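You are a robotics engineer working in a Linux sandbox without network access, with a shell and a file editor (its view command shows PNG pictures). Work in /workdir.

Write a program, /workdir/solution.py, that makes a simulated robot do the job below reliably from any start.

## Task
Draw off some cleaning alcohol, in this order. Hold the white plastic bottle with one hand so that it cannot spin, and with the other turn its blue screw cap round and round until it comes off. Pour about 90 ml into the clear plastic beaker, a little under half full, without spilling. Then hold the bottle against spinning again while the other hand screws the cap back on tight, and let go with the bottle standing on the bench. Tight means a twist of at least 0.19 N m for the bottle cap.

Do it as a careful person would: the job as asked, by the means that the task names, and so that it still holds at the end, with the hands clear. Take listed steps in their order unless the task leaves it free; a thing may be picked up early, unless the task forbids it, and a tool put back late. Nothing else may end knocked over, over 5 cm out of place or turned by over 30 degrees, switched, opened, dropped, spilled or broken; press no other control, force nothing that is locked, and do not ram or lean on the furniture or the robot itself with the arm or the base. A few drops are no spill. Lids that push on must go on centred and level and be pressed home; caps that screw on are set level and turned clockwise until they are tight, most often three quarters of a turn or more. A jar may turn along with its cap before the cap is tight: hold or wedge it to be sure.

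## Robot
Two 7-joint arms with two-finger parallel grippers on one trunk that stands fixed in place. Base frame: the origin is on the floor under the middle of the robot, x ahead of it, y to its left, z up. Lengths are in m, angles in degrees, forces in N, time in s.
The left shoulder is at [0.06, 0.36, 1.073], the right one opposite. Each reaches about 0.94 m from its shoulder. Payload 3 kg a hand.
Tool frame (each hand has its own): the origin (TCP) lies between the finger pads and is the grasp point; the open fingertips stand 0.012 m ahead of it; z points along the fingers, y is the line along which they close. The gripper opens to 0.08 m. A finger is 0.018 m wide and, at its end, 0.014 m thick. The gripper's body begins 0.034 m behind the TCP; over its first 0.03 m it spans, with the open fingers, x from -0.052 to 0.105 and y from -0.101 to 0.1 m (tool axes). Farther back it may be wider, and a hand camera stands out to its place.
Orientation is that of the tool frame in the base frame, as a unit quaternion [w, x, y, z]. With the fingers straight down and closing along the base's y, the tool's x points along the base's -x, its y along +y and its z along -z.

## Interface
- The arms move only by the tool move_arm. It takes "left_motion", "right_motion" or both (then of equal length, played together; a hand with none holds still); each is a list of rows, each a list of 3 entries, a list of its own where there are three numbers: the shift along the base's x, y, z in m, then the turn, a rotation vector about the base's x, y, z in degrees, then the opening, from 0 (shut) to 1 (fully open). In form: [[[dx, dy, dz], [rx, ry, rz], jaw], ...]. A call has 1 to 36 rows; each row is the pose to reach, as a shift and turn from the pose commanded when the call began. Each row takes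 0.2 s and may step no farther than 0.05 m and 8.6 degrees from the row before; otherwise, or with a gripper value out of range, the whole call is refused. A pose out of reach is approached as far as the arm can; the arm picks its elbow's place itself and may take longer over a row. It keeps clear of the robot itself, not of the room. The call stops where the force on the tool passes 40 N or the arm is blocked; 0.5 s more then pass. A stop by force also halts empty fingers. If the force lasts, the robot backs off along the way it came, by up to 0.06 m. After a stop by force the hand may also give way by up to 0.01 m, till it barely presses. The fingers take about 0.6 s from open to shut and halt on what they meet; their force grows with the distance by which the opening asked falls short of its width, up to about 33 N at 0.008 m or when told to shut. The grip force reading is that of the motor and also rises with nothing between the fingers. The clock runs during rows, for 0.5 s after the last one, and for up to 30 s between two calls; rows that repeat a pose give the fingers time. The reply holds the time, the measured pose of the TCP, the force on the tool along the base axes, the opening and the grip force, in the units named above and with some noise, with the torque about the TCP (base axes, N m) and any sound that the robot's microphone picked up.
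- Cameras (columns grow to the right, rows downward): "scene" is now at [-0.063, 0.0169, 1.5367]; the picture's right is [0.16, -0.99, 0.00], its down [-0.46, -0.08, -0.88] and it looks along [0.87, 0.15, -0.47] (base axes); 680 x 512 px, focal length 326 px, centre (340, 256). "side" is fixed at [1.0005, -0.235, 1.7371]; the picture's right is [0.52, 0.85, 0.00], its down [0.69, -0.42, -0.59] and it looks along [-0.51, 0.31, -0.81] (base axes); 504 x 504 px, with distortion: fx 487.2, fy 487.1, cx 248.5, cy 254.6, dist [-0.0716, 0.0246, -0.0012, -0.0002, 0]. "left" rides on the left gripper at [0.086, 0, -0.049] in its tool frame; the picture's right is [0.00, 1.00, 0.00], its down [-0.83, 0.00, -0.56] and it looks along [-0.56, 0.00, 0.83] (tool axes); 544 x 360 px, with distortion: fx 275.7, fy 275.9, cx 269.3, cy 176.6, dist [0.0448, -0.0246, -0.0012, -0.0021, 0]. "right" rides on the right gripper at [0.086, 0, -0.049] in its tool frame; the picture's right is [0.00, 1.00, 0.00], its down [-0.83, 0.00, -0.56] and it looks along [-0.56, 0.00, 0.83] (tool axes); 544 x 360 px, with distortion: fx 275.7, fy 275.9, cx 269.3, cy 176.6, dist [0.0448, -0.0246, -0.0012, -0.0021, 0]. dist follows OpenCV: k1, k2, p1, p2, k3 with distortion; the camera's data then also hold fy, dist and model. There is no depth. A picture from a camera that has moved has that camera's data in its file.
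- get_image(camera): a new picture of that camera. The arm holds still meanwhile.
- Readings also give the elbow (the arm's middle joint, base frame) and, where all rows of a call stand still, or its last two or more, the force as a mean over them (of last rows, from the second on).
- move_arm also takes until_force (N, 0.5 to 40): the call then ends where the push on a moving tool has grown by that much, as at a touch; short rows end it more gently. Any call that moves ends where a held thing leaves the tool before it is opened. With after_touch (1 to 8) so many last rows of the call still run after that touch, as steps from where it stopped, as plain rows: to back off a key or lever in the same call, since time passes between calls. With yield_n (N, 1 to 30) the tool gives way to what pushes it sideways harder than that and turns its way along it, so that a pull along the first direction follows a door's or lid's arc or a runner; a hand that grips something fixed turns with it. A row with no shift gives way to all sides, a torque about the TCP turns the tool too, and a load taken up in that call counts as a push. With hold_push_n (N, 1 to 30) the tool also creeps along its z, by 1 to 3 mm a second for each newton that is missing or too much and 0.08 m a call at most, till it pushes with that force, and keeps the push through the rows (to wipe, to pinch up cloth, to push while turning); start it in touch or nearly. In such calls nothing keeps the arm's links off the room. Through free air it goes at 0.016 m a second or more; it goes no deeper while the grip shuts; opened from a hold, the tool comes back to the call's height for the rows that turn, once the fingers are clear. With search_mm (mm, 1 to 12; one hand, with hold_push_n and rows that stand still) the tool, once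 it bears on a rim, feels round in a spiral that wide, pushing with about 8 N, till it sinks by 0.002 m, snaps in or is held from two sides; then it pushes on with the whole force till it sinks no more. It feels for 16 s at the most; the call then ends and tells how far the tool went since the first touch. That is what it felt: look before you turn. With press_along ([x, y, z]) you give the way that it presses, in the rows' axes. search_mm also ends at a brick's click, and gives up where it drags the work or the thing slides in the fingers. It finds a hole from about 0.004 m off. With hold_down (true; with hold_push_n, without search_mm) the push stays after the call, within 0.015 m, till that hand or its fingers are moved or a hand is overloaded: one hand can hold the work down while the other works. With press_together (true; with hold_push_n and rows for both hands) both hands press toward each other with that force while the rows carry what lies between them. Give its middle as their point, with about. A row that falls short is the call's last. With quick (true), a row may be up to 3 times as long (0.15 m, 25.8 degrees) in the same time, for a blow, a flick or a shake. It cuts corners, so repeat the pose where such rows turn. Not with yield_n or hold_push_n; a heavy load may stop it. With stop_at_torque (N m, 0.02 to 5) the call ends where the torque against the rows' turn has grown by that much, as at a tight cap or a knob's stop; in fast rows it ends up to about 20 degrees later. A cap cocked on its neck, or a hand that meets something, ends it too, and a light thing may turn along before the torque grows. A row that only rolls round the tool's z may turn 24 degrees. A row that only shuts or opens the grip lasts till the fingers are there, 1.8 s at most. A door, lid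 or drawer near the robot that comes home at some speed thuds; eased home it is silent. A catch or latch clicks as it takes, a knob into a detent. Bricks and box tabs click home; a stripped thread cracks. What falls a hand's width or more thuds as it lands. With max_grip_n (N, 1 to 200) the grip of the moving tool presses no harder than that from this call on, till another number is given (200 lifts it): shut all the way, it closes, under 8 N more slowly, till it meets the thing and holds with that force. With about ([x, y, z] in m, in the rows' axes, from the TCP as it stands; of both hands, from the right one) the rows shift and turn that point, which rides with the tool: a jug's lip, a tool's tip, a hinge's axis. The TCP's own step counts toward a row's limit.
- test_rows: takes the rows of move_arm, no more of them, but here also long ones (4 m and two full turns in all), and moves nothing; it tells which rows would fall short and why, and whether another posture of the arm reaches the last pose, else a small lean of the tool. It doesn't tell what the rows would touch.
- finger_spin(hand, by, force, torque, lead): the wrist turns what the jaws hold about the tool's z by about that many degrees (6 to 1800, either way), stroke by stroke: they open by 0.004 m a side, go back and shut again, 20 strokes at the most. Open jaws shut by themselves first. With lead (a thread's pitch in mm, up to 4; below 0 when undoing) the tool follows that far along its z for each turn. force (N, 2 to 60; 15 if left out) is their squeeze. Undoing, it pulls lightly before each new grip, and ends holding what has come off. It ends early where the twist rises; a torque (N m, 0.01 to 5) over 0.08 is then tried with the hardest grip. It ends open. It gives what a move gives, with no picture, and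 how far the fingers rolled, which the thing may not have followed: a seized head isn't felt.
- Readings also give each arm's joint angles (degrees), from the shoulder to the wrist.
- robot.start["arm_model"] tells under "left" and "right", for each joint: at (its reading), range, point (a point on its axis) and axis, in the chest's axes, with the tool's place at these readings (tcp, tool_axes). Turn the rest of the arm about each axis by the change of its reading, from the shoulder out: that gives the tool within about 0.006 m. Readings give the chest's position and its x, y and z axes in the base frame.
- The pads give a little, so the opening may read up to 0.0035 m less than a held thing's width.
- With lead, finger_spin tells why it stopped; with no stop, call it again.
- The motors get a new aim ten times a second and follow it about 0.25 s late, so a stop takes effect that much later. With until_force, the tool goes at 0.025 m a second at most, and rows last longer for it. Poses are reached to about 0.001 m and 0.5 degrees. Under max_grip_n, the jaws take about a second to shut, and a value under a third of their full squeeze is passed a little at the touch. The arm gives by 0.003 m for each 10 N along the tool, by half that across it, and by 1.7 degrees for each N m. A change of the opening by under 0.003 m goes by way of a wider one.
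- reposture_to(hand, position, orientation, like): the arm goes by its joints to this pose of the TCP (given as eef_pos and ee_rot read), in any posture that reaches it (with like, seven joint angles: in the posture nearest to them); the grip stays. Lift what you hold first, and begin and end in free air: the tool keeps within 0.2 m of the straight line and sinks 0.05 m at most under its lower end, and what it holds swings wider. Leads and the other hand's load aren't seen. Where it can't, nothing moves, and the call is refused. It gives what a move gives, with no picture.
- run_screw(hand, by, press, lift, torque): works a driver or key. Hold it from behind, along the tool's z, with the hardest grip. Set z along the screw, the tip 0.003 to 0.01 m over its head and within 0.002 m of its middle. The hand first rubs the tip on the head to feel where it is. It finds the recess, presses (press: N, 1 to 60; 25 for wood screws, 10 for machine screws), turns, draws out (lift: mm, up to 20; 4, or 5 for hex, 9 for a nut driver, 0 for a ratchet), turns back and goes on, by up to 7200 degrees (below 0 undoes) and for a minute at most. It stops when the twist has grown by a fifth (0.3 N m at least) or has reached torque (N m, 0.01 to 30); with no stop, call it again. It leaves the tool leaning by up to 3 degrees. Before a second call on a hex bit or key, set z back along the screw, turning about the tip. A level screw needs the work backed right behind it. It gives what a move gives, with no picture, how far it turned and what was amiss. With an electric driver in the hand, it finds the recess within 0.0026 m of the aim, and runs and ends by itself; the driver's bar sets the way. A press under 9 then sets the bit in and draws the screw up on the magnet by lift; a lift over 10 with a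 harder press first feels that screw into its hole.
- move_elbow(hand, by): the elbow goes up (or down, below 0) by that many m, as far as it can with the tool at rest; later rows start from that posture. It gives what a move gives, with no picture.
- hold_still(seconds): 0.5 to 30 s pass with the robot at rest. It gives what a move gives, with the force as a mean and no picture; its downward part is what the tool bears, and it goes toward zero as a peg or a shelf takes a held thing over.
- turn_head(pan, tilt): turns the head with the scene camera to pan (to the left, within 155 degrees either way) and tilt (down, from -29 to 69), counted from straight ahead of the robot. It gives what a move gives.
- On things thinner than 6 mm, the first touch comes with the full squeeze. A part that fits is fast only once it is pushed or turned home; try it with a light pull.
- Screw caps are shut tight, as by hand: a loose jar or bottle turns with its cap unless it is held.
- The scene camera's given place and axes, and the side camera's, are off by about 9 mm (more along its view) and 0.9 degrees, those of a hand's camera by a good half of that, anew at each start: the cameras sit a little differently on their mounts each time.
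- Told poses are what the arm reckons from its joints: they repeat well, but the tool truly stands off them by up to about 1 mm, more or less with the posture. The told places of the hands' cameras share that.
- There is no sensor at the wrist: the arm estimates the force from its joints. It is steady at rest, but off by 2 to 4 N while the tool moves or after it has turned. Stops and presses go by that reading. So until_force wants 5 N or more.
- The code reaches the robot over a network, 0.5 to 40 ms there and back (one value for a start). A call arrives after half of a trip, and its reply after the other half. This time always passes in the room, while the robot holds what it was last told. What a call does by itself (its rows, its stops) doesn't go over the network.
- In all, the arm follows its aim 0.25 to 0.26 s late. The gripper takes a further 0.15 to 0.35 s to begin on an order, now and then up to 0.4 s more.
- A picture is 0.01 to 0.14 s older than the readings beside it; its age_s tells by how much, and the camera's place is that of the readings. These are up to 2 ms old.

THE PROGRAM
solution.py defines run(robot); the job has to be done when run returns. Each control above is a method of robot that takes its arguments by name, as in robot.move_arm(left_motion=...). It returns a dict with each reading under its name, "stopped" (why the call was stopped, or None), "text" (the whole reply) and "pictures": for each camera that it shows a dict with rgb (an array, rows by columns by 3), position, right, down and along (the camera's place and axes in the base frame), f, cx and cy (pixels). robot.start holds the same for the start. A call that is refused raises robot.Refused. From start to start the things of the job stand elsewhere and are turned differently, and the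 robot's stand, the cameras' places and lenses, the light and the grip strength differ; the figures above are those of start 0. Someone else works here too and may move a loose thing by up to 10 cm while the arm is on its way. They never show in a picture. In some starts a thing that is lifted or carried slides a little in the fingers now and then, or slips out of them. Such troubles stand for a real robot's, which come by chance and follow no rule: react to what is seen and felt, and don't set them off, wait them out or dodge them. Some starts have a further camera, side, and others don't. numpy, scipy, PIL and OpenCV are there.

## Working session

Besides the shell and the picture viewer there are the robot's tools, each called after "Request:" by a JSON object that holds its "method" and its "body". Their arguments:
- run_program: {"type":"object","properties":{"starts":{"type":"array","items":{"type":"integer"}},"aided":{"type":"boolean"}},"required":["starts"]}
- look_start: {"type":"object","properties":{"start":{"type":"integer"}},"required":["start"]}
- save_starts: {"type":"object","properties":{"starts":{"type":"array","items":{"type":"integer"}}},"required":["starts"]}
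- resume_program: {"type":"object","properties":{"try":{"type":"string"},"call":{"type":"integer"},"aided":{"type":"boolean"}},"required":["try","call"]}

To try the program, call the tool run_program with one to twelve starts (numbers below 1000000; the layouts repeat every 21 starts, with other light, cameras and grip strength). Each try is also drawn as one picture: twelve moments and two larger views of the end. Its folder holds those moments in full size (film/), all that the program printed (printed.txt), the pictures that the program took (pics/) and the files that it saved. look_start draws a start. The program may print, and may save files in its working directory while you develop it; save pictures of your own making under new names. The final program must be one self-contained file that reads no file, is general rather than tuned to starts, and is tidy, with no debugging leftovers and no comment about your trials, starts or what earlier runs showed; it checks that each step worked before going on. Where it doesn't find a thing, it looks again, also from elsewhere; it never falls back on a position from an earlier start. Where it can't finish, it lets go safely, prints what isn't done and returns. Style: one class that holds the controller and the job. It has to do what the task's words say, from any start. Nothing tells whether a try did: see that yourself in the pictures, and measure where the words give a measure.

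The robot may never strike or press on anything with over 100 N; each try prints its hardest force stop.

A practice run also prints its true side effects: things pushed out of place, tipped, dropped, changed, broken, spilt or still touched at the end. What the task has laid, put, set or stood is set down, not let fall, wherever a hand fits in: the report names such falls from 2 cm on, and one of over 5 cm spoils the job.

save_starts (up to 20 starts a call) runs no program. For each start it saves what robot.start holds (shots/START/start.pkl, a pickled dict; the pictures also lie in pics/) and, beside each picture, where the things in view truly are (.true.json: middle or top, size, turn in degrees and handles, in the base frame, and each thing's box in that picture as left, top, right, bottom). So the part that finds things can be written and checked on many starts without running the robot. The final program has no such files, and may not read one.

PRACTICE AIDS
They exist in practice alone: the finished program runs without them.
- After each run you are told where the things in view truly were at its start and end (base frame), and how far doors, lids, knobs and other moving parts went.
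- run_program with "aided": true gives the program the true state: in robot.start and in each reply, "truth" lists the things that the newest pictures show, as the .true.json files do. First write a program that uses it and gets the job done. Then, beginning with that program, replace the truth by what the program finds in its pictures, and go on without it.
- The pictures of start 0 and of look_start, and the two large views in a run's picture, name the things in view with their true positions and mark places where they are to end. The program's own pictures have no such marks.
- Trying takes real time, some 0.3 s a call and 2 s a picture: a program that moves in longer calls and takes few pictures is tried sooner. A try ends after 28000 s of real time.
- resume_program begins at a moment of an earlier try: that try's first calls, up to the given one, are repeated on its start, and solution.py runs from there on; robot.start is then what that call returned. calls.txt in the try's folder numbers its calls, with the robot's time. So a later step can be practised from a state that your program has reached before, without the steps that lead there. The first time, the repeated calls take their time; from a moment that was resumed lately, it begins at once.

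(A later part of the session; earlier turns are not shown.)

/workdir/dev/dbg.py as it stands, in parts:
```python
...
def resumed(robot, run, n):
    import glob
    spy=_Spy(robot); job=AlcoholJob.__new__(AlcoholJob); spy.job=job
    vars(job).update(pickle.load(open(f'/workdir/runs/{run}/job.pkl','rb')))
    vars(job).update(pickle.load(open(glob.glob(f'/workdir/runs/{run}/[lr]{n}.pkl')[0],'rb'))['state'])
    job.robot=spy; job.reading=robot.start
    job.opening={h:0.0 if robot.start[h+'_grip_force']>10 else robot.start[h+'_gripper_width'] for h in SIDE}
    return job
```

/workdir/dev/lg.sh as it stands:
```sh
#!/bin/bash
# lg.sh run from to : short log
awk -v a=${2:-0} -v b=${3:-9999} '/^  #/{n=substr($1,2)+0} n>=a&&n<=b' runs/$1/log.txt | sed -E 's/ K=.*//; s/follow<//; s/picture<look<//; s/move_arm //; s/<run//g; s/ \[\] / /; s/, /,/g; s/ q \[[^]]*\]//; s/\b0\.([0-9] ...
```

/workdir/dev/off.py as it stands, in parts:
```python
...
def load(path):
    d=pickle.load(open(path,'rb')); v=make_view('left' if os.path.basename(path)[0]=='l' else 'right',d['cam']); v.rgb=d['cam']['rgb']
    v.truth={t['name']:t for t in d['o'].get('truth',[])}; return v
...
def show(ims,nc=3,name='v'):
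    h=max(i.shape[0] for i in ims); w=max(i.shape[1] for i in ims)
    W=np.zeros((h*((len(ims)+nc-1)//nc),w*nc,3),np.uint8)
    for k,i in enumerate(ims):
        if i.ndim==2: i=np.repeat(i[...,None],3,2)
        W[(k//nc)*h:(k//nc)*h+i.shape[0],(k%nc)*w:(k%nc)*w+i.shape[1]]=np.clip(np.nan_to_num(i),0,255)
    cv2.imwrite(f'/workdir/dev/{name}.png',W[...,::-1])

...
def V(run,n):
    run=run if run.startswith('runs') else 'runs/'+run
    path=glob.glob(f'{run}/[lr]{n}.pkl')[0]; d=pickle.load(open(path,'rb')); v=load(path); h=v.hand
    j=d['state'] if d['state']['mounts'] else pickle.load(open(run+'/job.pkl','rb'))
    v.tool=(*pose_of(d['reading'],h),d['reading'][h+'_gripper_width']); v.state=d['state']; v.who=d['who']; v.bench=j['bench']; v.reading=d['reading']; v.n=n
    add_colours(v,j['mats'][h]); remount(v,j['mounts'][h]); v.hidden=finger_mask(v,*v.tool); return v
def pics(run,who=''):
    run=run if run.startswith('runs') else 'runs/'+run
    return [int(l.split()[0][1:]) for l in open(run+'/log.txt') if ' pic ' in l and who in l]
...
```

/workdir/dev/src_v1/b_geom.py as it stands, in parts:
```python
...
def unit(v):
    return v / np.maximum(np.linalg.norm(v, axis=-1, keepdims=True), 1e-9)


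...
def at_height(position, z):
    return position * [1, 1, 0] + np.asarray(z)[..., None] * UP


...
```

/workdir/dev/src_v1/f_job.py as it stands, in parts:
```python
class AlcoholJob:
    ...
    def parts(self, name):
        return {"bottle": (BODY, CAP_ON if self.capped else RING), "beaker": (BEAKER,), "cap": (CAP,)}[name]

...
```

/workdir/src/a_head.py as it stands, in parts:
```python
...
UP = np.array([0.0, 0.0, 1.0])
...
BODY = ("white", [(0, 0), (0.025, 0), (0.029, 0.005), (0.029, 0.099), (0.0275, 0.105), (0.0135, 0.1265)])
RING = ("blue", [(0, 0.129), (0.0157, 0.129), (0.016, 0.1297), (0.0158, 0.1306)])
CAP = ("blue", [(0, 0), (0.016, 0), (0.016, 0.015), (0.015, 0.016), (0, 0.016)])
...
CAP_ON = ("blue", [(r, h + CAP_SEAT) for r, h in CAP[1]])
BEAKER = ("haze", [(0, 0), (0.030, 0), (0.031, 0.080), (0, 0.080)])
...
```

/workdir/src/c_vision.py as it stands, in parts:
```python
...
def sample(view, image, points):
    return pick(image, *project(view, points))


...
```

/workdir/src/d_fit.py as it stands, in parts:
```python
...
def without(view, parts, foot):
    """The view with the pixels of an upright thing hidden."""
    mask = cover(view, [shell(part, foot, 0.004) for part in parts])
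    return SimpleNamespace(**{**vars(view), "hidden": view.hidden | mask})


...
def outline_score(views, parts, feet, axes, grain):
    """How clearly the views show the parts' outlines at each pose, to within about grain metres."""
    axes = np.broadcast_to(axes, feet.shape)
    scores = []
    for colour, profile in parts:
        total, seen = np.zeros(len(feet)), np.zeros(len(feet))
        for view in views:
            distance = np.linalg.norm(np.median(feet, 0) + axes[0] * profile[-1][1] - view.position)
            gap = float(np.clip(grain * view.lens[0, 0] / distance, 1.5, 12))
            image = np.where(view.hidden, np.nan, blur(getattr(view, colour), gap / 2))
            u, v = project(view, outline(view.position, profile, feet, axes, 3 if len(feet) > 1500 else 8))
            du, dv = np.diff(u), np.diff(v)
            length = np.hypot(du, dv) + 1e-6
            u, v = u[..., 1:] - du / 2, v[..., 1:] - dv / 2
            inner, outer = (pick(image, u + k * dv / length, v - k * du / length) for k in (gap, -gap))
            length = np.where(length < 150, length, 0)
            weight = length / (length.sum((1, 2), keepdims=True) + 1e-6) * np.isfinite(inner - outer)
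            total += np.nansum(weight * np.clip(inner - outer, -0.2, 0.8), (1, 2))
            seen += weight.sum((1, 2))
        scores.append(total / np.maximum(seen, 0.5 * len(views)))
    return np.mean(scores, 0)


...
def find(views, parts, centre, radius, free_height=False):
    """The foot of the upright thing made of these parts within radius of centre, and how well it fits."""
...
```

View /workdir/dev/v.png

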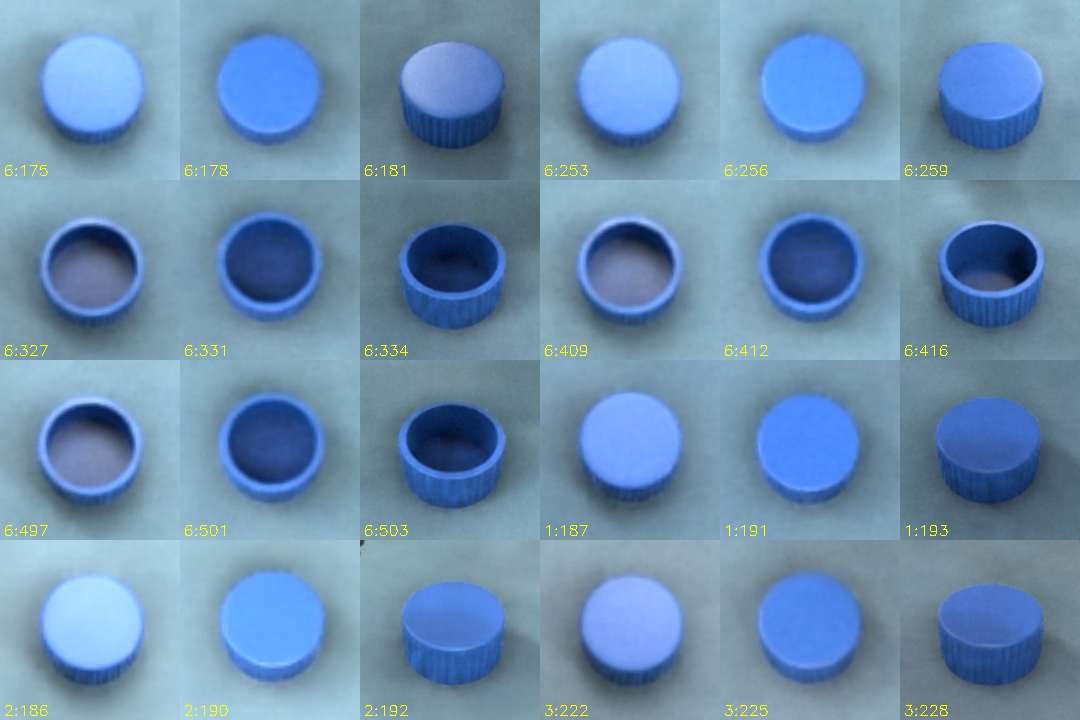

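```bash
cd /workdir && dev/lg.sh 023_start6 40 62 250; echo; dev/lg.sh 023_start6 180 192 250; echo; dev/lg.sh 023_start6 258 268 250; echo;  dev/lg.sh 023_start6 333 350 250
```

```text
  #40 reposture_to left travel<sight<uncap t 69.6 [.6685,.1246,1.1827] F [-5.6,5.5,-6.7] w .0799 B=[.669,.123,.976]/1 C=[.669,.122,1.046]/1
  #41 left move<sight<uncap t 71.1 [.6687,.125,1.1146] F [-4.6,4.6,-5.8] w .0799 B=[.669,.123,.976]/1 C=[.669,.122,1.046]/1
  #42 left move<sight<uncap t 72.1 [.6681,.1239,1.1129] F [-5.4,5.9,-7.5] w .0799 B=[.669,.123,.976]/1 C=[.669,.122,1.046]/1
  #43 pic left sight<uncap B=[.669,.123,.976]/1 C=[.669,.122,1.046]/1
  #44 left sight<uncap t 74.5 [.6681,.1249,1.113] F [.5,-2.6,-3.3] w .0799 B=[.669,.123,.976]/1 C=[.669,.122,1.046]/1
  #45 left move<sight<uncap t 75.6 [.6683,.1239,1.1131] F [.2,-3.0,-1.6] w .0799 B=[.669,.123,.976]/1 C=[.669,.122,1.046]/1
  #46 left move<sight<uncap t 76.6 [.6687,.125,1.1135] F [.4,-.3,-2.0] w .0799 B=[.669,.123,.976]/1 C=[.669,.122,1.046]/1
  #47 pic left sight<uncap B=[.669,.123,.976]/1 C=[.669,.122,1.046]/1
sight [.6685 .1247 1.0381] [.6691 .1216 1.0366] .7792
  #48 left move<uncap t 78.2 [.6688,.1218,1.0766] F [.5,-2.6,-2.4] w .05 B=[.669,.123,.976]/1 C=[.669,.122,1.046]/1
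  #49 left move<grip_cap<uncap t 80.2 [.6699,.1215,1.0502] F [-.4,-1.0,-3.3] w .05 B=[.669,.123,.976]/1 C=[.669,.122,1.046]/1
  #50 left move<grip_cap<uncap t 81.1 [.6691,.1216,1.0502] F [.6,-1.8,-1.5] w .05 B=[.669,.123,.976]/1 C=[.669,.122,1.046]/1
  #51 left jaws<grip_cap<uncap t 82.5 [.669,.1216,1.0502] F [.4,-2.4,-2.4] w .0359 B=[.669,.123,.976]/1 C=[.669,.122,1.046]/1
  #52 left jaws<grip_cap<uncap t 83.6 [.669,.1217,1.0502] F [.2,-1.8,-2.7] w .0308 B=[.669,.123,.976]/1 C=[.67,.122,1.046]/1
  #53 finger_spin left uncap<<module> t 123.6 [.6687,.1221,1.0587] F [2.1,-5.5,-2.4] w .0308 ['fingers rolled: -421.0','strokes: 4','stopped: it has come off its thread and is still held'] B=[.669,.123,.976]/1 C=[.669,.123,1.054]/1
  #54 left jaws<uncap t 124.6 [.6687,.1221,1.0586] F [1.7,-5.7,-2.2] w .0308 B=[.669,.123,.976]/1 C=[.669,.123,1.054]/1
  #55 left move<uncap t 126.3 [.6688,.1221,1.0816] F [1.1,-6.3,-2.7] w .0308 B=[.669,.123,.976]/1 C=[.669,.123,1.077]/1
cap spot [.7    .35   .9034] .8656
  #56 left move<lay_cap_aside<uncap t 131.9 [.7003,.3496,1.0817] F [3.1,-7.3,-.1] w .0308 B=[.669,.123,.976]/1 C=[.7,.351,1.077]/1
  #57 left move<lay_cap_aside<uncap t 134.9 [.7002,.3504,.9288] F [3.3,-5.8,-.9] w .0308 B=[.669,.123,.976]/1 C=[.7,.351,.924]/1
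  #58 left touch_down<lay_cap_aside<uncap t 139.3 [.7,.3502,.9147] F [.4,-1.1,1.6] w .0308 ["stopped in row 20 (left hand): the force on the tool changed by as much as was asked; the commanded pose now lies on the row's line,as far along as the tool 
  #59 left jaws<lay_cap_aside<uncap t 140.8 [.7001,.3502,.9146] F [.2,-1.0,.7] w .0338 B=[.669,.123,.976]/1 C=[.7,.351,.91]/0
  #60 left jaws<lay_cap_aside<uncap t 142.1 [.7001,.3502,.9146] F [.2,-1.3,.9] w .0378 B=[.669,.123,.976]/1 C=[.7,.351,.91]/0
  #61 left jaws<lay_cap_aside<uncap t 143.3 [.7001,.3502,.9146] F [.2,-2.1,.2] w .0497 B=[.669,.123,.976]/1 C=[.7,.351,.91]/0
  #62 left move<lay_cap_aside<uncap t 145.2 [.6996,.3502,.9636] F [-.7,.8,-2.4] w .0497 B=[.669,.123,.976]/1 C=[.7,.351,.91]/0

  #180 left move<pick_up_cap<recap t 324.7 [.6992,.3499,.9531] F [-.1,-.1,.7] w .0497 B=[.672,.123,.977]/2 C=[.7,.351,.91]/0
  #181 pic left pick_up_cap<recap B=[.672,.123,.977]/2 C=[.7,.351,.91]/0
confirm cap [.7003 .3497 .9034] .6565
  #182 left move<grip_cap<pick_up_cap t 326.9 [.6994,.3509,.9178] F [-1.3,-1.9,.5] w .0497 B=[.672,.123,.977]/2 C=[.7,.351,.91]/0
  #183 left jaws<grip_cap<pick_up_cap<recap t 328.1 [.6994,.3509,.9178] F [-.5,.0,.6] w .0356 B=[.672,.123,.977]/2 C=[.7,.351,.91]/0
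  #184 left jaws<grip_cap<pick_up_cap<recap t 329.2 [.6994,.3509,.9177] F [-1.3,.6,.8] w .0305 B=[.672,.123,.977]/2 C=[.699,.351,.911]/0
  #185 pic left see_in_hand<pick_up_cap B=[.672,.123,.977]/2 C=[.699,.351,.911]/0
in hand [ 1.1 -.3 19.3] -90.0 .59
  #186 left move<set_cap_on<recap t 330.9 [.6997,.3511,.9331] F [-2.7,-.9,-2.1] w .0305 B=[.672,.123,.977]/2 C=[.7,.351,.926]/0
  #187 left move<set_cap_on<recap t 333.8 [.6993,.3504,1.0717] F [-.2,-1.5,1.0] w .0 ['stopped in row 13 (left hand): the held thing left the tool; the commanded pose is now the measured one'] B=[.672,.123,.977]/2 C=[.698,.35,.91]/0
SETBACK the left hand didn't get there (stopped in row 13 (left hand): the held thing left the tool; the commanded pose is now the measured one)
  #188 left jaws<clear_hands t 335.4 [.6994,.3503,1.0715] F [1.6,-1.8,.1] w .0799 B=[.672,.123,.977]/2 C=[.698,.35,.91]/0
  #189 left move<rise<travel t 337.6 [.6997,.3504,1.1833] F [-.2,1.4,-2.0] w .0799 B=[.672,.123,.976]/1 C=[.698,.35,.91]/0
  #190 reposture_to left travel<park<clear_hands t 339.9 [.5638,.3921,1.243] F [-3.6,1.6,-1.3] w .0799 B=[.672,.124,.977]/2 C=[.698,.35,.91]/0
  #191 reposture_to left travel<park<clear_hands t 343.0 [.4205,.3997,1.2502] F [-5.6,6.8,-3.6] w .0799 B=[.671,.124,.977]/1 C=[.698,.35,.91]/0
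  #192 right jaws<let_go<clear_hands t 344.4 [.6679,.1249,.9658] F [.9,-.6,-.1] w .0602 B=[.671,.122,.976]/0 C=[.698,.35,.91]/0

  #258 left move<pick_up_cap<recap t 450.4 [.6985,.3499,.9531] F [-6.6,9.7,-4.6] w .05 B=[.671,.121,.976]/0 C=[.698,.35,.91]/0
  #259 pic left pick_up_cap<recap B=[.671,.121,.976]/0 C=[.698,.35,.91]/0
confirm cap [.6979 .3508 .9034] .7711
  #260 left move<grip_cap<pick_up_cap t 452.6 [.6985,.35,.9184] F [-6.7,9.1,-1.5] w .05 B=[.671,.121,.976]/0 C=[.698,.35,.91]/0
  #261 left move<grip_cap<pick_up_cap t 453.6 [.6984,.35,.9175] F [-6.6,8.7,-2.6] w .05 B=[.671,.121,.976]/0 C=[.698,.35,.91]/0
  #262 left jaws<grip_cap<pick_up_cap<recap t 454.9 [.6984,.3499,.9175] F [-7.2,7.8,-2.9] w .0359 B=[.671,.121,.976]/0 C=[.698,.35,.91]/0
  #263 left jaws<grip_cap<pick_up_cap<recap t 456.1 [.6984,.3499,.9174] F [-6.9,8.3,-2.8] w .0308 B=[.671,.121,.976]/0 C=[.698,.35,.91]/0
  #264 pic left see_in_hand<pick_up_cap B=[.671,.121,.976]/0 C=[.698,.35,.91]/0
in hand [ .2 -.5 19.6] -90.0 .71
  #265 left move<set_cap_on<recap t 457.8 [.6979,.3498,.9329] F [-7.6,7.1,-6.7] w .0308 B=[.671,.121,.976]/0 C=[.698,.35,.926]/0
  #266 left move<set_cap_on<recap t 463.4 [.6801,.1997,1.0819] F [-7.2,7.3,-5.2] w .0 ['heard: thud','stopped in row 26 (left hand): the held thing left the tool; the commanded pose is now the measured one'] B=[.671,.121,.976]/0 C=[.691,.323,.91]/180
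SETBACK the left hand didn't get there (stopped in row 26 (left hand): the held thing left the tool; the commanded pose is now the measured one)
  #267 left jaws<clear_hands t 465.2 [.6804,.2017,1.0813] F [-8.4,9.5,-5.0] w .0794 B=[.671,.121,.976]/0 C=[.691,.323,.91]/180
  #268 left move<rise<travel t 467.3 [.6805,.2014,1.1841] F [-6.4,9.5,-4.8] w .0794 B=[.671,.121,.976]/0 C=[.691,.323,.91]/180

  #333 left move<pick_up_cap<recap t 573.2 [.6915,.3224,.9539] F [-3.1,5.7,-1.8] w .0505 B=[.673,.118,.976]/1 C=[.691,.323,.91]/180
  #334 pic left pick_up_cap<recap B=[.673,.118,.976]/1 C=[.691,.323,.91]/180
confirm cap [.6904 .3221 .9034] .8
  #335 left move<grip_cap<pick_up_cap t 575.5 [.6908,.3229,.9179] F [-3.9,4.8,-1.1] w .0505 B=[.673,.118,.976]/1 C=[.691,.323,.91]/180
  #336 left jaws<grip_cap<pick_up_cap<recap t 576.9 [.6907,.3229,.9179] F [-3.6,4.7,-1.2] w .0365 B=[.673,.118,.976]/1 C=[.691,.323,.91]/180
  #337 left jaws<grip_cap<pick_up_cap<recap t 578.0 [.6908,.3229,.9179] F [-1.7,4.7,-2.0] w .0308 B=[.673,.118,.976]/1 C=[.691,.323,.91]/180
  #338 pic left see_in_hand<pick_up_cap B=[.673,.118,.976]/1 C=[.691,.323,.91]/180
in hand [-1.6 -1.2 21.6] -90.0 .8
  #339 left move<set_cap_on<recap t 579.7 [.6905,.323,.9326] F [-2.5,5.7,-1.1] w .0313 B=[.673,.118,.976]/1 C=[.691,.323,.925]/180
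  #340 left move<set_cap_on<recap t 586.4 [.6736,.1168,1.0819] F [-3.2,7.9,-1.6] w .0308 B=[.673,.118,.976]/1 C=[.674,.117,1.074]/180
  #341 left move<set_cap_on<recap t 587.4 [.6725,.1178,1.0809] F [-3.7,4.6,-2.5] w .0308 B=[.673,.118,.976]/1 C=[.672,.118,1.073]/180
  #342 pic left see_in_hand<set_cap_on B=[.673,.118,.976]/1 C=[.673,.118,1.073]/180
in hand [ 1.9 -1.2 19.5] -94.8 .8
  #343 left move<set_cap_on<recap t 588.9 [.6763,.1168,1.0693] F [-3.4,4.5,-1.1] w .0308 B=[.673,.118,.976]/1 C=[.676,.117,1.062]/180
  #344 left touch_down<set_cap_on<recap t 591.5 [.6762,.1169,1.0657] F [.3,.0,1.6] w .0308 ["stopped in row 10 (left hand): the force on the tool changed by as much as was asked; the commanded pose now lies on the row's line,as far along as the tool 
  #345 left set_cap_on<recap t 608.6 [.677,.1235,1.0655] F [-2.3,.9,8.0] w .0308 ['the left tool went since the first touch: [.0008,.0063,-.0001]'] B=[.673,.118,.976]/0 C=[.677,.123,1.058]/180
on neck [.0006 .0062 .015 ]
  #346 left move<set_cap_on<recap t 610.2 [.6778,.1234,1.0767] F [-.2,1.3,-4.0] w .0308 B=[.673,.118,.976]/0 C=[.678,.124,1.069]/180
  #347 left move<set_cap_on<recap t 611.1 [.6767,.1235,1.0814] F [-.7,.3,-1.7] w .0308 B=[.673,.118,.976]/0 C=[.677,.124,1.074]/180
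SETBACK the cap didn't go over the neck
cap spot [.7    .325  .9034] 1.0399
  #348 left move<lay_cap_aside<clear_hands t 616.5 [.7002,.325,1.0815] F [1.3,.1,-3.5] w .0 ['heard: thud','stopped in row 18 (left hand): the held thing left the tool; the commanded pose is now the measured one'] B=[.673,.118,.976]/1 C=[.699,.312,.9
SETBACK the left hand didn't get there (stopped in row 18 (left hand): the held thing left the tool; the commanded pose is now the measured one)
  #349 left jaws<clear_hands t 618.1 [.7003,.325,1.0815] F [1.3,-.4,-1.6] w .0799 B=[.673,.118,.976]/0 C=[.699,.312,.91]/180
  #350 left move<rise<travel t 620.2 [.7005,.3254,1.1832] F [-.2,-1.1,-.7] w .0799 B=[.673,.118,.976]/0 C=[.699,.312,.91]/180
```

```bash
cd /workdir && ls runs/023_start6 | grep -v pkl; ls -la --time-style=full-iso runs/023_start*/job.pkl runs/023_start*/l2.pkl runs/023_start*/l3.pkl 2>/dev/null; for r in 1 2 3 4 7; do echo start $r; grep -E "cap rise|on neck|finger_spin|SETBACK|^fetch" runs/023_start$r/log.txt | cut -c1-100,180-400; done
```

```text
calls.txt
film
film.png
log.txt
pics
printed.txt
solution.py
-rw-r--r-- 1 agent agent 798819 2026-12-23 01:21:59.727683145 +0000 runs/023_start1/job.pkl
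-rw-r--r-- 1 agent agent 591347 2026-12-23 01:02:57.127879286 +0000 runs/023_start1/l2.pkl
-rw-r--r-- 1 agent agent 798818 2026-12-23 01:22:17.592017097 +0000 runs/023_start2/job.pkl
-rw-r--r-- 1 agent agent 591609 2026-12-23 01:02:06.003881582 +0000 runs/023_start2/l2.pkl
-rw-r--r-- 1 agent agent 798819 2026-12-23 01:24:26.739821371 +0000 runs/023_start3/job.pkl
-rw-r--r-- 1 agent agent 591601 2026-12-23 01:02:54.143221104 +0000 runs/023_start3/l2.pkl
-rw-r--r-- 1 agent agent 798818 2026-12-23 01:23:33.858823627 +0000 runs/023_start4/job.pkl
-rw-r--r-- 1 agent agent 590931 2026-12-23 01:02:07.685677526 +0000 runs/023_start4/l2.pkl
-rw-r--r-- 1 agent agent 798865 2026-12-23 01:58:16.207730230 +0000 runs/023_start6/job.pkl
-rw-r--r-- 1 agent agent 591611 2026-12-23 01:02:08.507881470 +0000 runs/023_start6/l2.pkl
-rw-r--r-- 1 agent agent 798819 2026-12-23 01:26:38.517623893 +0000 runs/023_start7/job.pkl
-rw-r--r-- 1 agent agent 591625 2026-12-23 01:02:08.287766447 +0000 runs/023_start7/l2.pkl
start 1
  #49 finger_spin left uncap<run<run<<module> t 118.2 [0.637, 0.1645, 1.0605] q [24, 11, -6, 106, 0,stopped: it has come off its thread and is still held'] B=[0.637, 0.166, 0.976]/0 C=[0.637, 0.165, 1.055]/0 K=[0.913, -0.151, 0.942]/0
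on neck [-0.0007 -0.0007  0.0042]
cap rise 0.003 0.6173
  #210 finger_spin left recap<run<run<<module> t 381.3 [0.6384, 0.1659, 1.0519] q [14, 12, 5, 106, -'stopped: the twist at the wrist rose to the torque asked for'] B=[0.638, 0.166, 0.976]/0 C=[0.638, 0.166, 1.046]/0 K=[0.913, -0.151, 0.942]/0
cap rise 0.0002 0.4671
start 2
  #52 finger_spin left uncap<run<run<<module> t 123.6 [0.7305, 0.1131, 1.0591] q [34, 33, -19, 75, 1, 'stopped: it has come off its thread and is still held'] B=[0.73, 0.113, 0.976]/0 C=[0.73, 0.113, 1.055]/0 K=[0.879, -0.091, 0.942]/0
on neck [-0.0001 -0.0006  0.0021]
cap rise 0.0026 0.5241
  #209 finger_spin left recap<run<run<<module> t 383.8 [0.73, 0.1139, 1.05] q [0, 34, 28, 77, -16, 7stopped: the twist at the wrist rose to the torque asked for'] B=[0.73, 0.114, 0.976]/0 C=[0.73, 0.114, 1.046]/0 K=[0.879, -0.091, 0.942]/0
cap rise -0.0004 0.5565
start 3
fetch 1000.0 4.9995 {'cost': 0.27, 'foot': [0.725, 0.2, 0.901], 'bearing': 20.521, 'lift': 0.018}
  #77 finger_spin left uncap<run<run<<module> t 158.5 [0.7206, 0.1991, 1.0589] q [27, 25, -16, 88, 8', 'stopped: it has come off its thread and is still held'] B=[0.721, 0.199, 0.976]/0 C=[0.721, 0.199, 1.055]/0 K=[0.909, -0.097, 0.942]/0
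on neck [0.0001 0.0003 0.0024]
cap rise 0.0022 0.5384
  #246 finger_spin left recap<run<run<<module> t 423.8 [0.7216, 0.2025, 1.0504] q [9, 24, 6, 89, -2,stopped: the twist at the wrist rose to the torque asked for'] B=[0.722, 0.202, 0.976]/0 C=[0.722, 0.202, 1.046]/0 K=[0.909, -0.097, 0.942]/0
cap rise -0.0006 0.4915
start 4
fetch 1000.0 5.5701 {'cost': 0.27, 'foot': [0.675, -0.025, 0.902], 'bearing': -67.786, 'lift': 0.018
  #80 finger_spin right uncap<run<run<<module> t 156.4 [0.677, -0.025, 1.0598] q [9, 31, 26, 80, -14', 'stopped: it has come off its thread and is still held'] B=[0.677, -0.026, 0.976]/0 C=[0.677, -0.026, 1.055]/1 K=[0.957, 0.177, 0.942]/0
on neck [-0.0001 -0.0004  0.0039]
cap rise 0.0028 0.5043
  #236 finger_spin right recap<run<run<<module> t 434.6 [0.68, -0.0244, 1.0515] q [15, 30, 18, 80, -, 'stopped: the twist at the wrist rose to the torque asked for'] B=[0.68, -0.025, 0.976]/0 C=[0.68, -0.024, 1.046]/0 K=[0.957, 0.177, 0.942]/0
cap rise -0.0002 0.6035
start 7
fetch 1000.0 5.0564 {'cost': 0.27, 'foot': [0.7, 0.1, 0.899], 'bearing': -72.789, 'lift': 0.018}
  #80 finger_spin left uncap<run<run<<module> t 166.7 [0.6999, 0.0953, 1.0578] q [35, 27, -15, 84, 7, 'stopped: it has come off its thread and is still held'] B=[0.701, 0.095, 0.976]/0 C=[0.7, 0.095, 1.054]/1 K=[0.639, -0.139, 0.942]/0
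SETBACK the bottle has slid in the fingers
SETBACK the bottle has slid in the fingers
on neck [0.0002 0.0005 0.003 ]
cap rise 0.0026 0.5622
  #297 finger_spin left recap<run<run<<module> t 533.4 [0.675, 0.0445, 1.0481] q [21, 27, 7, 84, -3,topped: the twist at the wrist rose to the torque asked for'] B=[0.674, 0.045, 0.976]/0 C=[0.674, 0.045, 1.046]/0 K=[0.639, -0.139, 0.942]/0
cap rise -0.0008 0.6574
```

```bash
cd /workdir && dev/lg.sh 023_start6 684 694 200; echo; for r in 1 2 3 4 6 7; do echo == $r; grep -E "let_go" runs/023_start$r/log.txt | grep -E "jaws<let_go|follow<move<let_go" | sed -E 's/.*#([0-9]+).* t [0-9.]+ (\[[^]]*\]).* w ([0-9.]+).* B=(\[[^]]*\])\/([0-9]+).*/\1 \2 \3 \4 \5/' | python -c "
import sys,re,numpy as np
out=[]
for l in sys.stdin:
    x=[float(t) for t in re.findall(r'-?[\d.]+',l)]
    if len(x)!=9: continue
    out.append(x)
g=[]
for x in out:
    if g and x[0]-g[-1][-1][0]<=1: g[-1].append(x)
    else: g.append([x])
for s in g:
    p=np.array(s[0][1:3]); print(int(s[0][0]),' '.join(f'w{x[4]*1000:.0f}:{np.round((np.array(x[5:7])-p)*1000).astype(int).tolist()}/{x[8]:.0f}' for x in s))
"; done
```

```text
  #684 left jaws<clear_hands t 1226.7 [.6846,.2217,1.0812] F [2.9,-5.5,.4] w .0799 B=[.671,.116,.976]/1 C=[.693,.293,.91]/180
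  #685 left move<rise<travel t 1228.9 [.6843,.2219,1.1836] F [1.6,-6.8,-.1] w .0799 B=[.671,.116,.976]/1 C=[.693,.293,.91]/180
  #686 reposture_to left travel<park<clear_hands t 1231.2 [.4199,.3998,1.2497] F [3.9,-6.4,.7] w .0799 B=[.671,.116,.976]/1 C=[.693,.293,.91]/180
  #687 right jaws<let_go<clear_hands t 1232.7 [.67,.1171,.9656] F [-.3,.2,-.8] w .0599 B=[.667,.118,.976]/1 C=[.693,.293,.91]/180
  #688 right jaws<let_go<clear_hands t 1234.1 [.67,.1171,.9656] F [-.4,.1,-.4] w .064 B=[.667,.12,.976]/1 C=[.693,.293,.91]/180
  #689 right jaws<let_go<clear_hands t 1235.3 [.67,.117,.9655] F [-.1,.1,-.5] w .0799 B=[.667,.128,.976]/1 C=[.693,.293,.91]/180
  #690 right move<let_go<clear_hands t 1238.0 [.5857,.1272,.9657] F [1.0,-.6,.1] w .0799 B=[.654,.13,.976]/0 C=[.693,.293,.91]/180
  #691 pic right let_go<clear_hands B=[.654,.13,.976]/0 C=[.693,.293,.91]/180
  #692 right move<rise<let_go t 1241.0 [.5861,.1267,1.1832] F [.4,-.3,-.6] w .0799 B=[.654,.13,.976]/0 C=[.693,.293,.91]/180
confirm bottle [.6512 .1299 .9034] .4368
confirm wide bottle [.6513 .1298 .9034] .4379
SETBACK the bottle is no longer seen where it was
  #693 left jaws<clear_hands t 1242.1 [.4197,.3999,1.2498] F [2.8,-6.8,.6] w .0799 B=[.654,.13,.976]/0 C=[.693,.293,.91]/180
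  #694 right jaws<clear_hands t 1243.1 [.586,.1268,1.183] F [.4,-.6,-.8] w .0799 B=[.654,.13,.976]/0 C=[.693,.293,.91]/180

== 1
158 w60:[0, -1]/0 w64:[0, -1]/0 w80:[0, -1]/0 w80:[0, -1]/0
215 w61:[0, 1]/0 w65:[0, 1]/0 w80:[0, 1]/0 w80:[0, 1]/0
== 2
155 w61:[1, 0]/0 w65:[1, 0]/0 w80:[1, 0]/0 w80:[1, 0]/0
215 w61:[1, 2]/0 w65:[1, 2]/0 w80:[1, 2]/0 w80:[1, 2]/0
== 3
46 w61:[1, 0]/0 w65:[1, 0]/0 w80:[1, 0]/0 w80:[1, 0]/0
195 w60:[-1, 0]/0 w64:[-1, 0]/0 w80:[-1, 0]/0 w80:[-1, 0]/0
252 w60:[1, 4]/0 w64:[1, 4]/0 w80:[1, 4]/0 w80:[1, 4]/0
== 4
45 w60:[1, -1]/0 w64:[1, -1]/0 w80:[1, -1]/0 w80:[1, -1]/0
183 w60:[2, -1]/0 w64:[2, -1]/0 w80:[2, -1]/0 w80:[2, -1]/0
243 w60:[1, -2]/0 w64:[1, -2]/0 w80:[1, -2]/0 w80:[1, -2]/0
== 6
148 w60:[1, -2]/0 w64:[1, -2]/0 w80:[1, -2]/0 w80:[1, -2]/0
192 w60:[3, -3]/0 w64:[3, -3]/0 w80:[3, -3]/0 w80:[3, -3]/0
270 w60:[2, -2]/0 w64:[2, -2]/0 w80:[2, -2]/0 w80:[2, -2]/0
352 w61:[0, 0]/0 w65:[0, 0]/0 w80:[0, 0]/0 w80:[0, 0]/0
687 w60:[-3, 1]/1 w64:[-3, 3]/1 w80:[-3, 11]/1 w80:[-16, 13]/0
856 w61:[0, -1]/0 w65:[0, -1]/0 w80:[0, -1]/0 w80:[0, -1]/0 w80:[0, -1]/0
== 7
46 w60:[0, 1]/0 w64:[0, 1]/0 w80:[0, 1]/0 w80:[0, 1]/0
118 w60:[-2, 1]/0 w64:[-2, 1]/0 w80:[-2, 1]/0 w80:[-2, 1]/0
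242 w61:[-1, 0]/0 w64:[-1, 0]/0 w80:[-1, 0]/0 w80:[-1, 0]/0
303 w60:[-3, 3]/0 w64:[-3, 3]/0 w80:[-3, 3]/0 w80:[-3, 3]/0
```

```bash
cd /workdir && cat > dev/t.py <<'E'
exec(open('/workdir/dev/off.py').read())
def hollow(view,centre,axis):
    a=np.radians(np.arange(0,360,10))[:,None]
    e=unit(np.cross(axis,[.3,.2,1] if abs(axis[2])<.5 else [1,0,0])); ring=np.cos(a)*e+np.sin(a)*np.cross(axis,e)
    b=view.log[...,2].copy()
    return np.nanmedian(sample(view,b,centre+.008*axis+.0147*ring)-sample(view,b,centre+.008*axis+.010*ring))
for run in('023_start6','023_start7'):
  ns=pics(run,'survey')[10:]
  for k in range(0,min(len(ns),40),10):
    vs=[V(run,n) for n in ns[k:k+10]]
    c=np.array([v.truth['bottle cap'] for v in vs if 'bottle cap' in v.truth][0]['centre']); 
    f,s=find(vs,(CAP,),at_height(c,vs[0].bench),.02)
    out=[]
    for v in vs:
        g,s1=find([v],(CAP,),f,.004)
        if s1>.3: out.append((round(float(hollow(v,f+.008*UP,UP)),2),round(float(hollow(v,g+.008*UP,UP)),2)))
    print(run,ns[k],round(s,2),out)
for run in('023_start6','023_start1','023_start2','023_start3','023_start4','023_start7'):
  out=[]
  for n in [n for n in pics(run,'pick_up_cap') if n not in pics(run,'see_in')][:15]:
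    v=V(run,n); g,s1=find([v],(CAP,),v.state['place']['cap'],.004); out.append(round(float(hollow(v,g+.008*UP,UP)),2))
  print(run,out)
E
python dev/t.py 2>&1 | grep -v Warn
```

```text
  return np.nanmedian(sample(view,b,centre+.008*axis+.0147*ring)-sample(view,b,centre+.008*axis+.010*ring))
023_start6 203 0.6 [(-0.14, -0.14), (-0.13, -0.14), (-0.12, -0.13), (-0.09, -0.09), (-0.11, -0.1), (-0.11, -0.1)]
023_start6 280 0.51 [(0.36, 0.38), (0.25, 0.29), (0.33, 0.34), (0.28, 0.26), (0.23, 0.25)]
023_start6 362 0.59 [(0.37, 0.38), (0.68, 0.63), (0.41, 0.42), (0.41, 0.43), (0.35, 0.35), (0.3, 0.3), (0.33, 0.32), (nan, nan)]
Traceback (most recent call last):
  File "/workdir/dev/t.py", line 11, in <module>
    c=np.array([v.truth['bottle cap'] for v in vs if 'bottle cap' in v.truth][0]['centre']);
               ~~~~~~~~~~~~~~~~~~~~~~~~~~~~~~~~~~~~~~~~~~~~~~~~~~~~~~~~~~~~~~^^^
IndexError: list index out of range
```

```bash
cd /workdir && grep -E "^survey|^capped|SETBACK" runs/023_start6/log.txt | cut -c1-120 | sed -n 1,60p; dev/lg.sh 023_start6 452 456
```

```text
survey bottle [0.6685 0.1247 0.9034] 0.3596
capped -0.0004 0.636
survey beaker [0.7646 0.0794 0.9034] 0.4896
SETBACK the left hand didn't get there (stopped in row 13 (left hand): the held thing left the tool; the commanded pose 
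survey bottle [0.6703 0.1218 0.9034] 0.3759
capped -0.002 0.0311
survey cap [0.6976 0.3499 0.9034] 0.5999
survey beaker [0.7648 0.0791 0.9034] 0.4854
SETBACK the left hand didn't get there (stopped in row 26 (left hand): the held thing left the tool; the commanded pose 
survey bottle [0.6718 0.1193 0.9034] 0.3711
capped -0.002 0.0538
survey cap [0.6904 0.3219 0.9034] 0.4192
survey beaker [0.7648 0.0789 0.9034] 0.4657
SETBACK the cap didn't go over the neck
SETBACK the left hand didn't get there (stopped in row 18 (left hand): the held thing left the tool; the commanded pose 
survey bottle [0.6714 0.1187 0.9034] 0.3765
capped -0.002 0.029
survey cap [0.6981 0.3115 0.9034] 0.5919
survey beaker [0.7648 0.0792 0.9034] 0.4854
SETBACK the cap didn't go over the neck
survey bottle [0.6709 0.118  0.9034] 0.3694
capped -0.002 0.0534
survey cap [0.7243 0.3247 0.9034] 0.5532
survey beaker [0.7647 0.0789 0.9034] 0.469
SETBACK the cap didn't go over the neck
survey bottle [0.6708 0.1172 0.9034] 0.3585
capped -0.002 0.0281
survey cap [0.6997 0.3746 0.9034] 0.3558
survey beaker [0.7648 0.0793 0.9034] 0.4764
SETBACK the cap has slid in the fingers
survey bottle [0.67   0.1165 0.9034] 0.3714
capped -0.002 0.0395
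survey cap [0.7001 0.3491 0.9034] 0.6125
survey beaker [0.7647 0.0793 0.9034] 0.4882
SETBACK the left hand didn't get there (stopped in row 25 (left hand): the held thing left the tool; the commanded pose 
SETBACK the bottle is no longer seen where it was
survey bottle [0.6534 0.1291 0.9034] 0.3505
capped -0.002 0.0451
survey cap [0.6927 0.2919 0.9034] 0.5641
survey beaker [0.7647 0.079  0.9034] 0.477
SETBACK the cap didn't go over the neck
survey bottle [0.653  0.1283 0.9034] 0.3548
capped -0.002 0.0524
survey cap [0.6987 0.3993 0.9034] 0.5709
survey beaker [0.7648 0.0791 0.9034] 0.486
SETBACK the cap didn't go over the neck
SETBACK the left hand didn't get there (stopped in row 25 (left hand): the held thing left the tool; the commanded pose 
  #452 left move<survey t 813.2 [.5895,.121,1.2605] F [.8,.0,1.6] w .0797 
  #453 left move<survey t 814.1 [.5901,.1195,1.2596] F [.0,-2.2,3.3] w .0797 
  #454 pic left picture<survey 
  #455 left move<survey t 817.1 [.6907,.17,1.2502] F [-2.1,1.2,-.2] w .0797 
  #456 pic left picture<survey 
```

```bash
cd /workdir && python - <<'E'
import json,glob,collections
c=collections.Counter()
for s in range(21):
    names=set()
    for f in glob.glob(f'shots/{s}/**/*.true.json',recursive=True):
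        d=json.load(open(f)); d=d if isinstance(d,list) else d.get('things',d)
        names|={t['name'] for t in d}
    c.update(names)
print(c)
E
cat > dev/t.py <<'E'
exec(open('/workdir/dev/off.py').read())
ims=[]
for r in (1,2,3,4,6,7):
    run=f'023_start{r}'; ns=pics(run,'survey'); ims.append(V(run,ns[1]).rgb)
show(ims,3)
E
python dev/t.py
```

```text
Counter({'isopropanol bottle': 21, 'plastic beaker': 21, 'bottle cap': 21, 'parts scale tare button': 15, 'parts scale': 11, 'brass spacer': 2})
```

View /workdir/start0/pics/000_side.png

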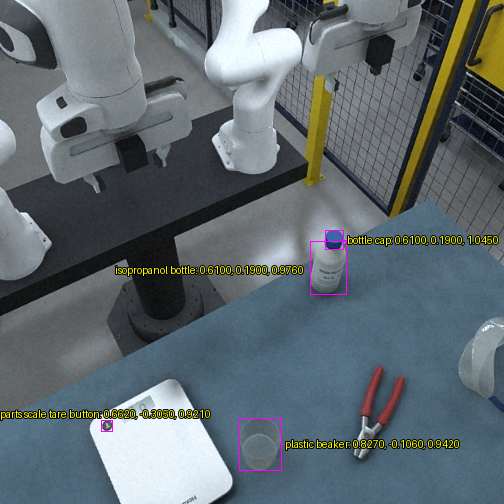

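```bash
cd /workdir && cat > dev/t.py <<'E'
exec(open('/workdir/dev/off.py').read())
src=open('src/d_fit.py').read()
for r in (1,2,3,4,6,7):
  run=f'023_start{r}'; ns=pics(run,'survey'); J=pickle.load(open(f'runs/{run}/job.pkl','rb'))
  for k in ([0] if r!=6 else [0,20,50]):
    vs0=[V(run,n) for n in ns[k:k+10]]; out=[]
    for least in (5,2.5):
        exec(src.replace('0.5 * len(views)',str(least)))
        vs=vs0; C=np.array([.8,0,vs[0].bench])
        for name,parts in(('bottle',(BODY,RING,CAP_ON)),('cap',(CAP,)),('beaker',(BEAKER,))):
            f,s=find(vs,parts[:1],C,.56); vs2=[without(v,parts,f) for v in vs]; g,t=find(vs2,parts[:1],C,.56)
            if name!='cap' or k: vs=vs2
            out.append(f'{name} {s:.2f}{f[:2].round(2)}/{t:.2f}')
        out.append('|')
    print(r,k,*out)
E
time python dev/t.py 2>&1 | grep -v Warn
```

```text
1 0 bottle 0.37[0.64 0.17]/0.14 cap 0.16[ 0.95 -0.47]/0.15 beaker 0.51[ 0.91 -0.15]/0.20 | bottle 0.37[0.64 0.17]/0.14 cap 0.30[ 1.15 -0.47]/0.27 beaker 0.51[ 0.91 -0.15]/0.26 |
2 0 bottle 0.36[0.73 0.11]/0.12 cap 0.16[ 0.95 -0.57]/0.12 beaker 0.48[ 0.88 -0.09]/0.17 | bottle 0.36[0.73 0.11]/0.12 cap 0.23[ 0.95 -0.57]/0.21 beaker 0.48[ 0.88 -0.09]/0.22 |
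3 0 bottle 0.36[0.8  0.24]/0.12 cap 0.23[ 1.   -0.53]/0.20 beaker 0.46[ 0.91 -0.1 ]/0.14 | bottle 0.36[0.8  0.24]/0.12 cap 0.27[ 1.   -0.58]/0.28 beaker 0.46[ 0.91 -0.1 ]/0.22 |
4 0 bottle 0.38[0.76 0.06]/0.13 cap 0.23[ 1.   -0.58]/0.17 beaker 0.43[0.96 0.18]/0.16 | bottle 0.38[0.76 0.06]/0.13 cap 0.31[ 1.   -0.58]/0.26 beaker 0.43[0.96 0.18]/0.25 |
6 0 bottle 0.36[0.67 0.12]/0.14 cap 0.13[ 1.   -0.57]/0.12 beaker 0.49[0.76 0.08]/0.18 | bottle 0.36[0.67 0.12]/0.14 cap 0.24[ 1.   -0.57]/0.14 beaker 0.49[0.76 0.08]/0.18 |
6 20 bottle 0.37[0.67 0.12]/0.14 cap 0.42[0.69 0.32]/0.17 beaker 0.47[0.76 0.08]/0.19 | bottle 0.37[0.67 0.12]/0.14 cap 0.61[0.69 0.32]/0.26 beaker 0.47[0.76 0.08]/0.25 |
6 50 bottle 0.36[0.67 0.12]/0.14 cap 0.36[0.7  0.37]/0.13 beaker 0.48[0.76 0.08]/0.18 | bottle 0.36[0.67 0.12]/0.14 cap 0.61[0.7  0.37]/0.25 beaker 0.48[0.76 0.08]/0.19 |
7 0 bottle 0.36[ 0.79 -0.03]/0.13 cap 0.18[ 1.   -0.58]/0.13 beaker 0.42[ 0.64 -0.14]/0.18 | bottle 0.36[ 0.79 -0.03]/0.13 cap 0.25[ 1.21 -0.58]/0.24 beaker 0.42[ 0.64 -0.14]/0.25 |
real	2m4.886s
user	1m48.373s
sys	0m2.390s
```

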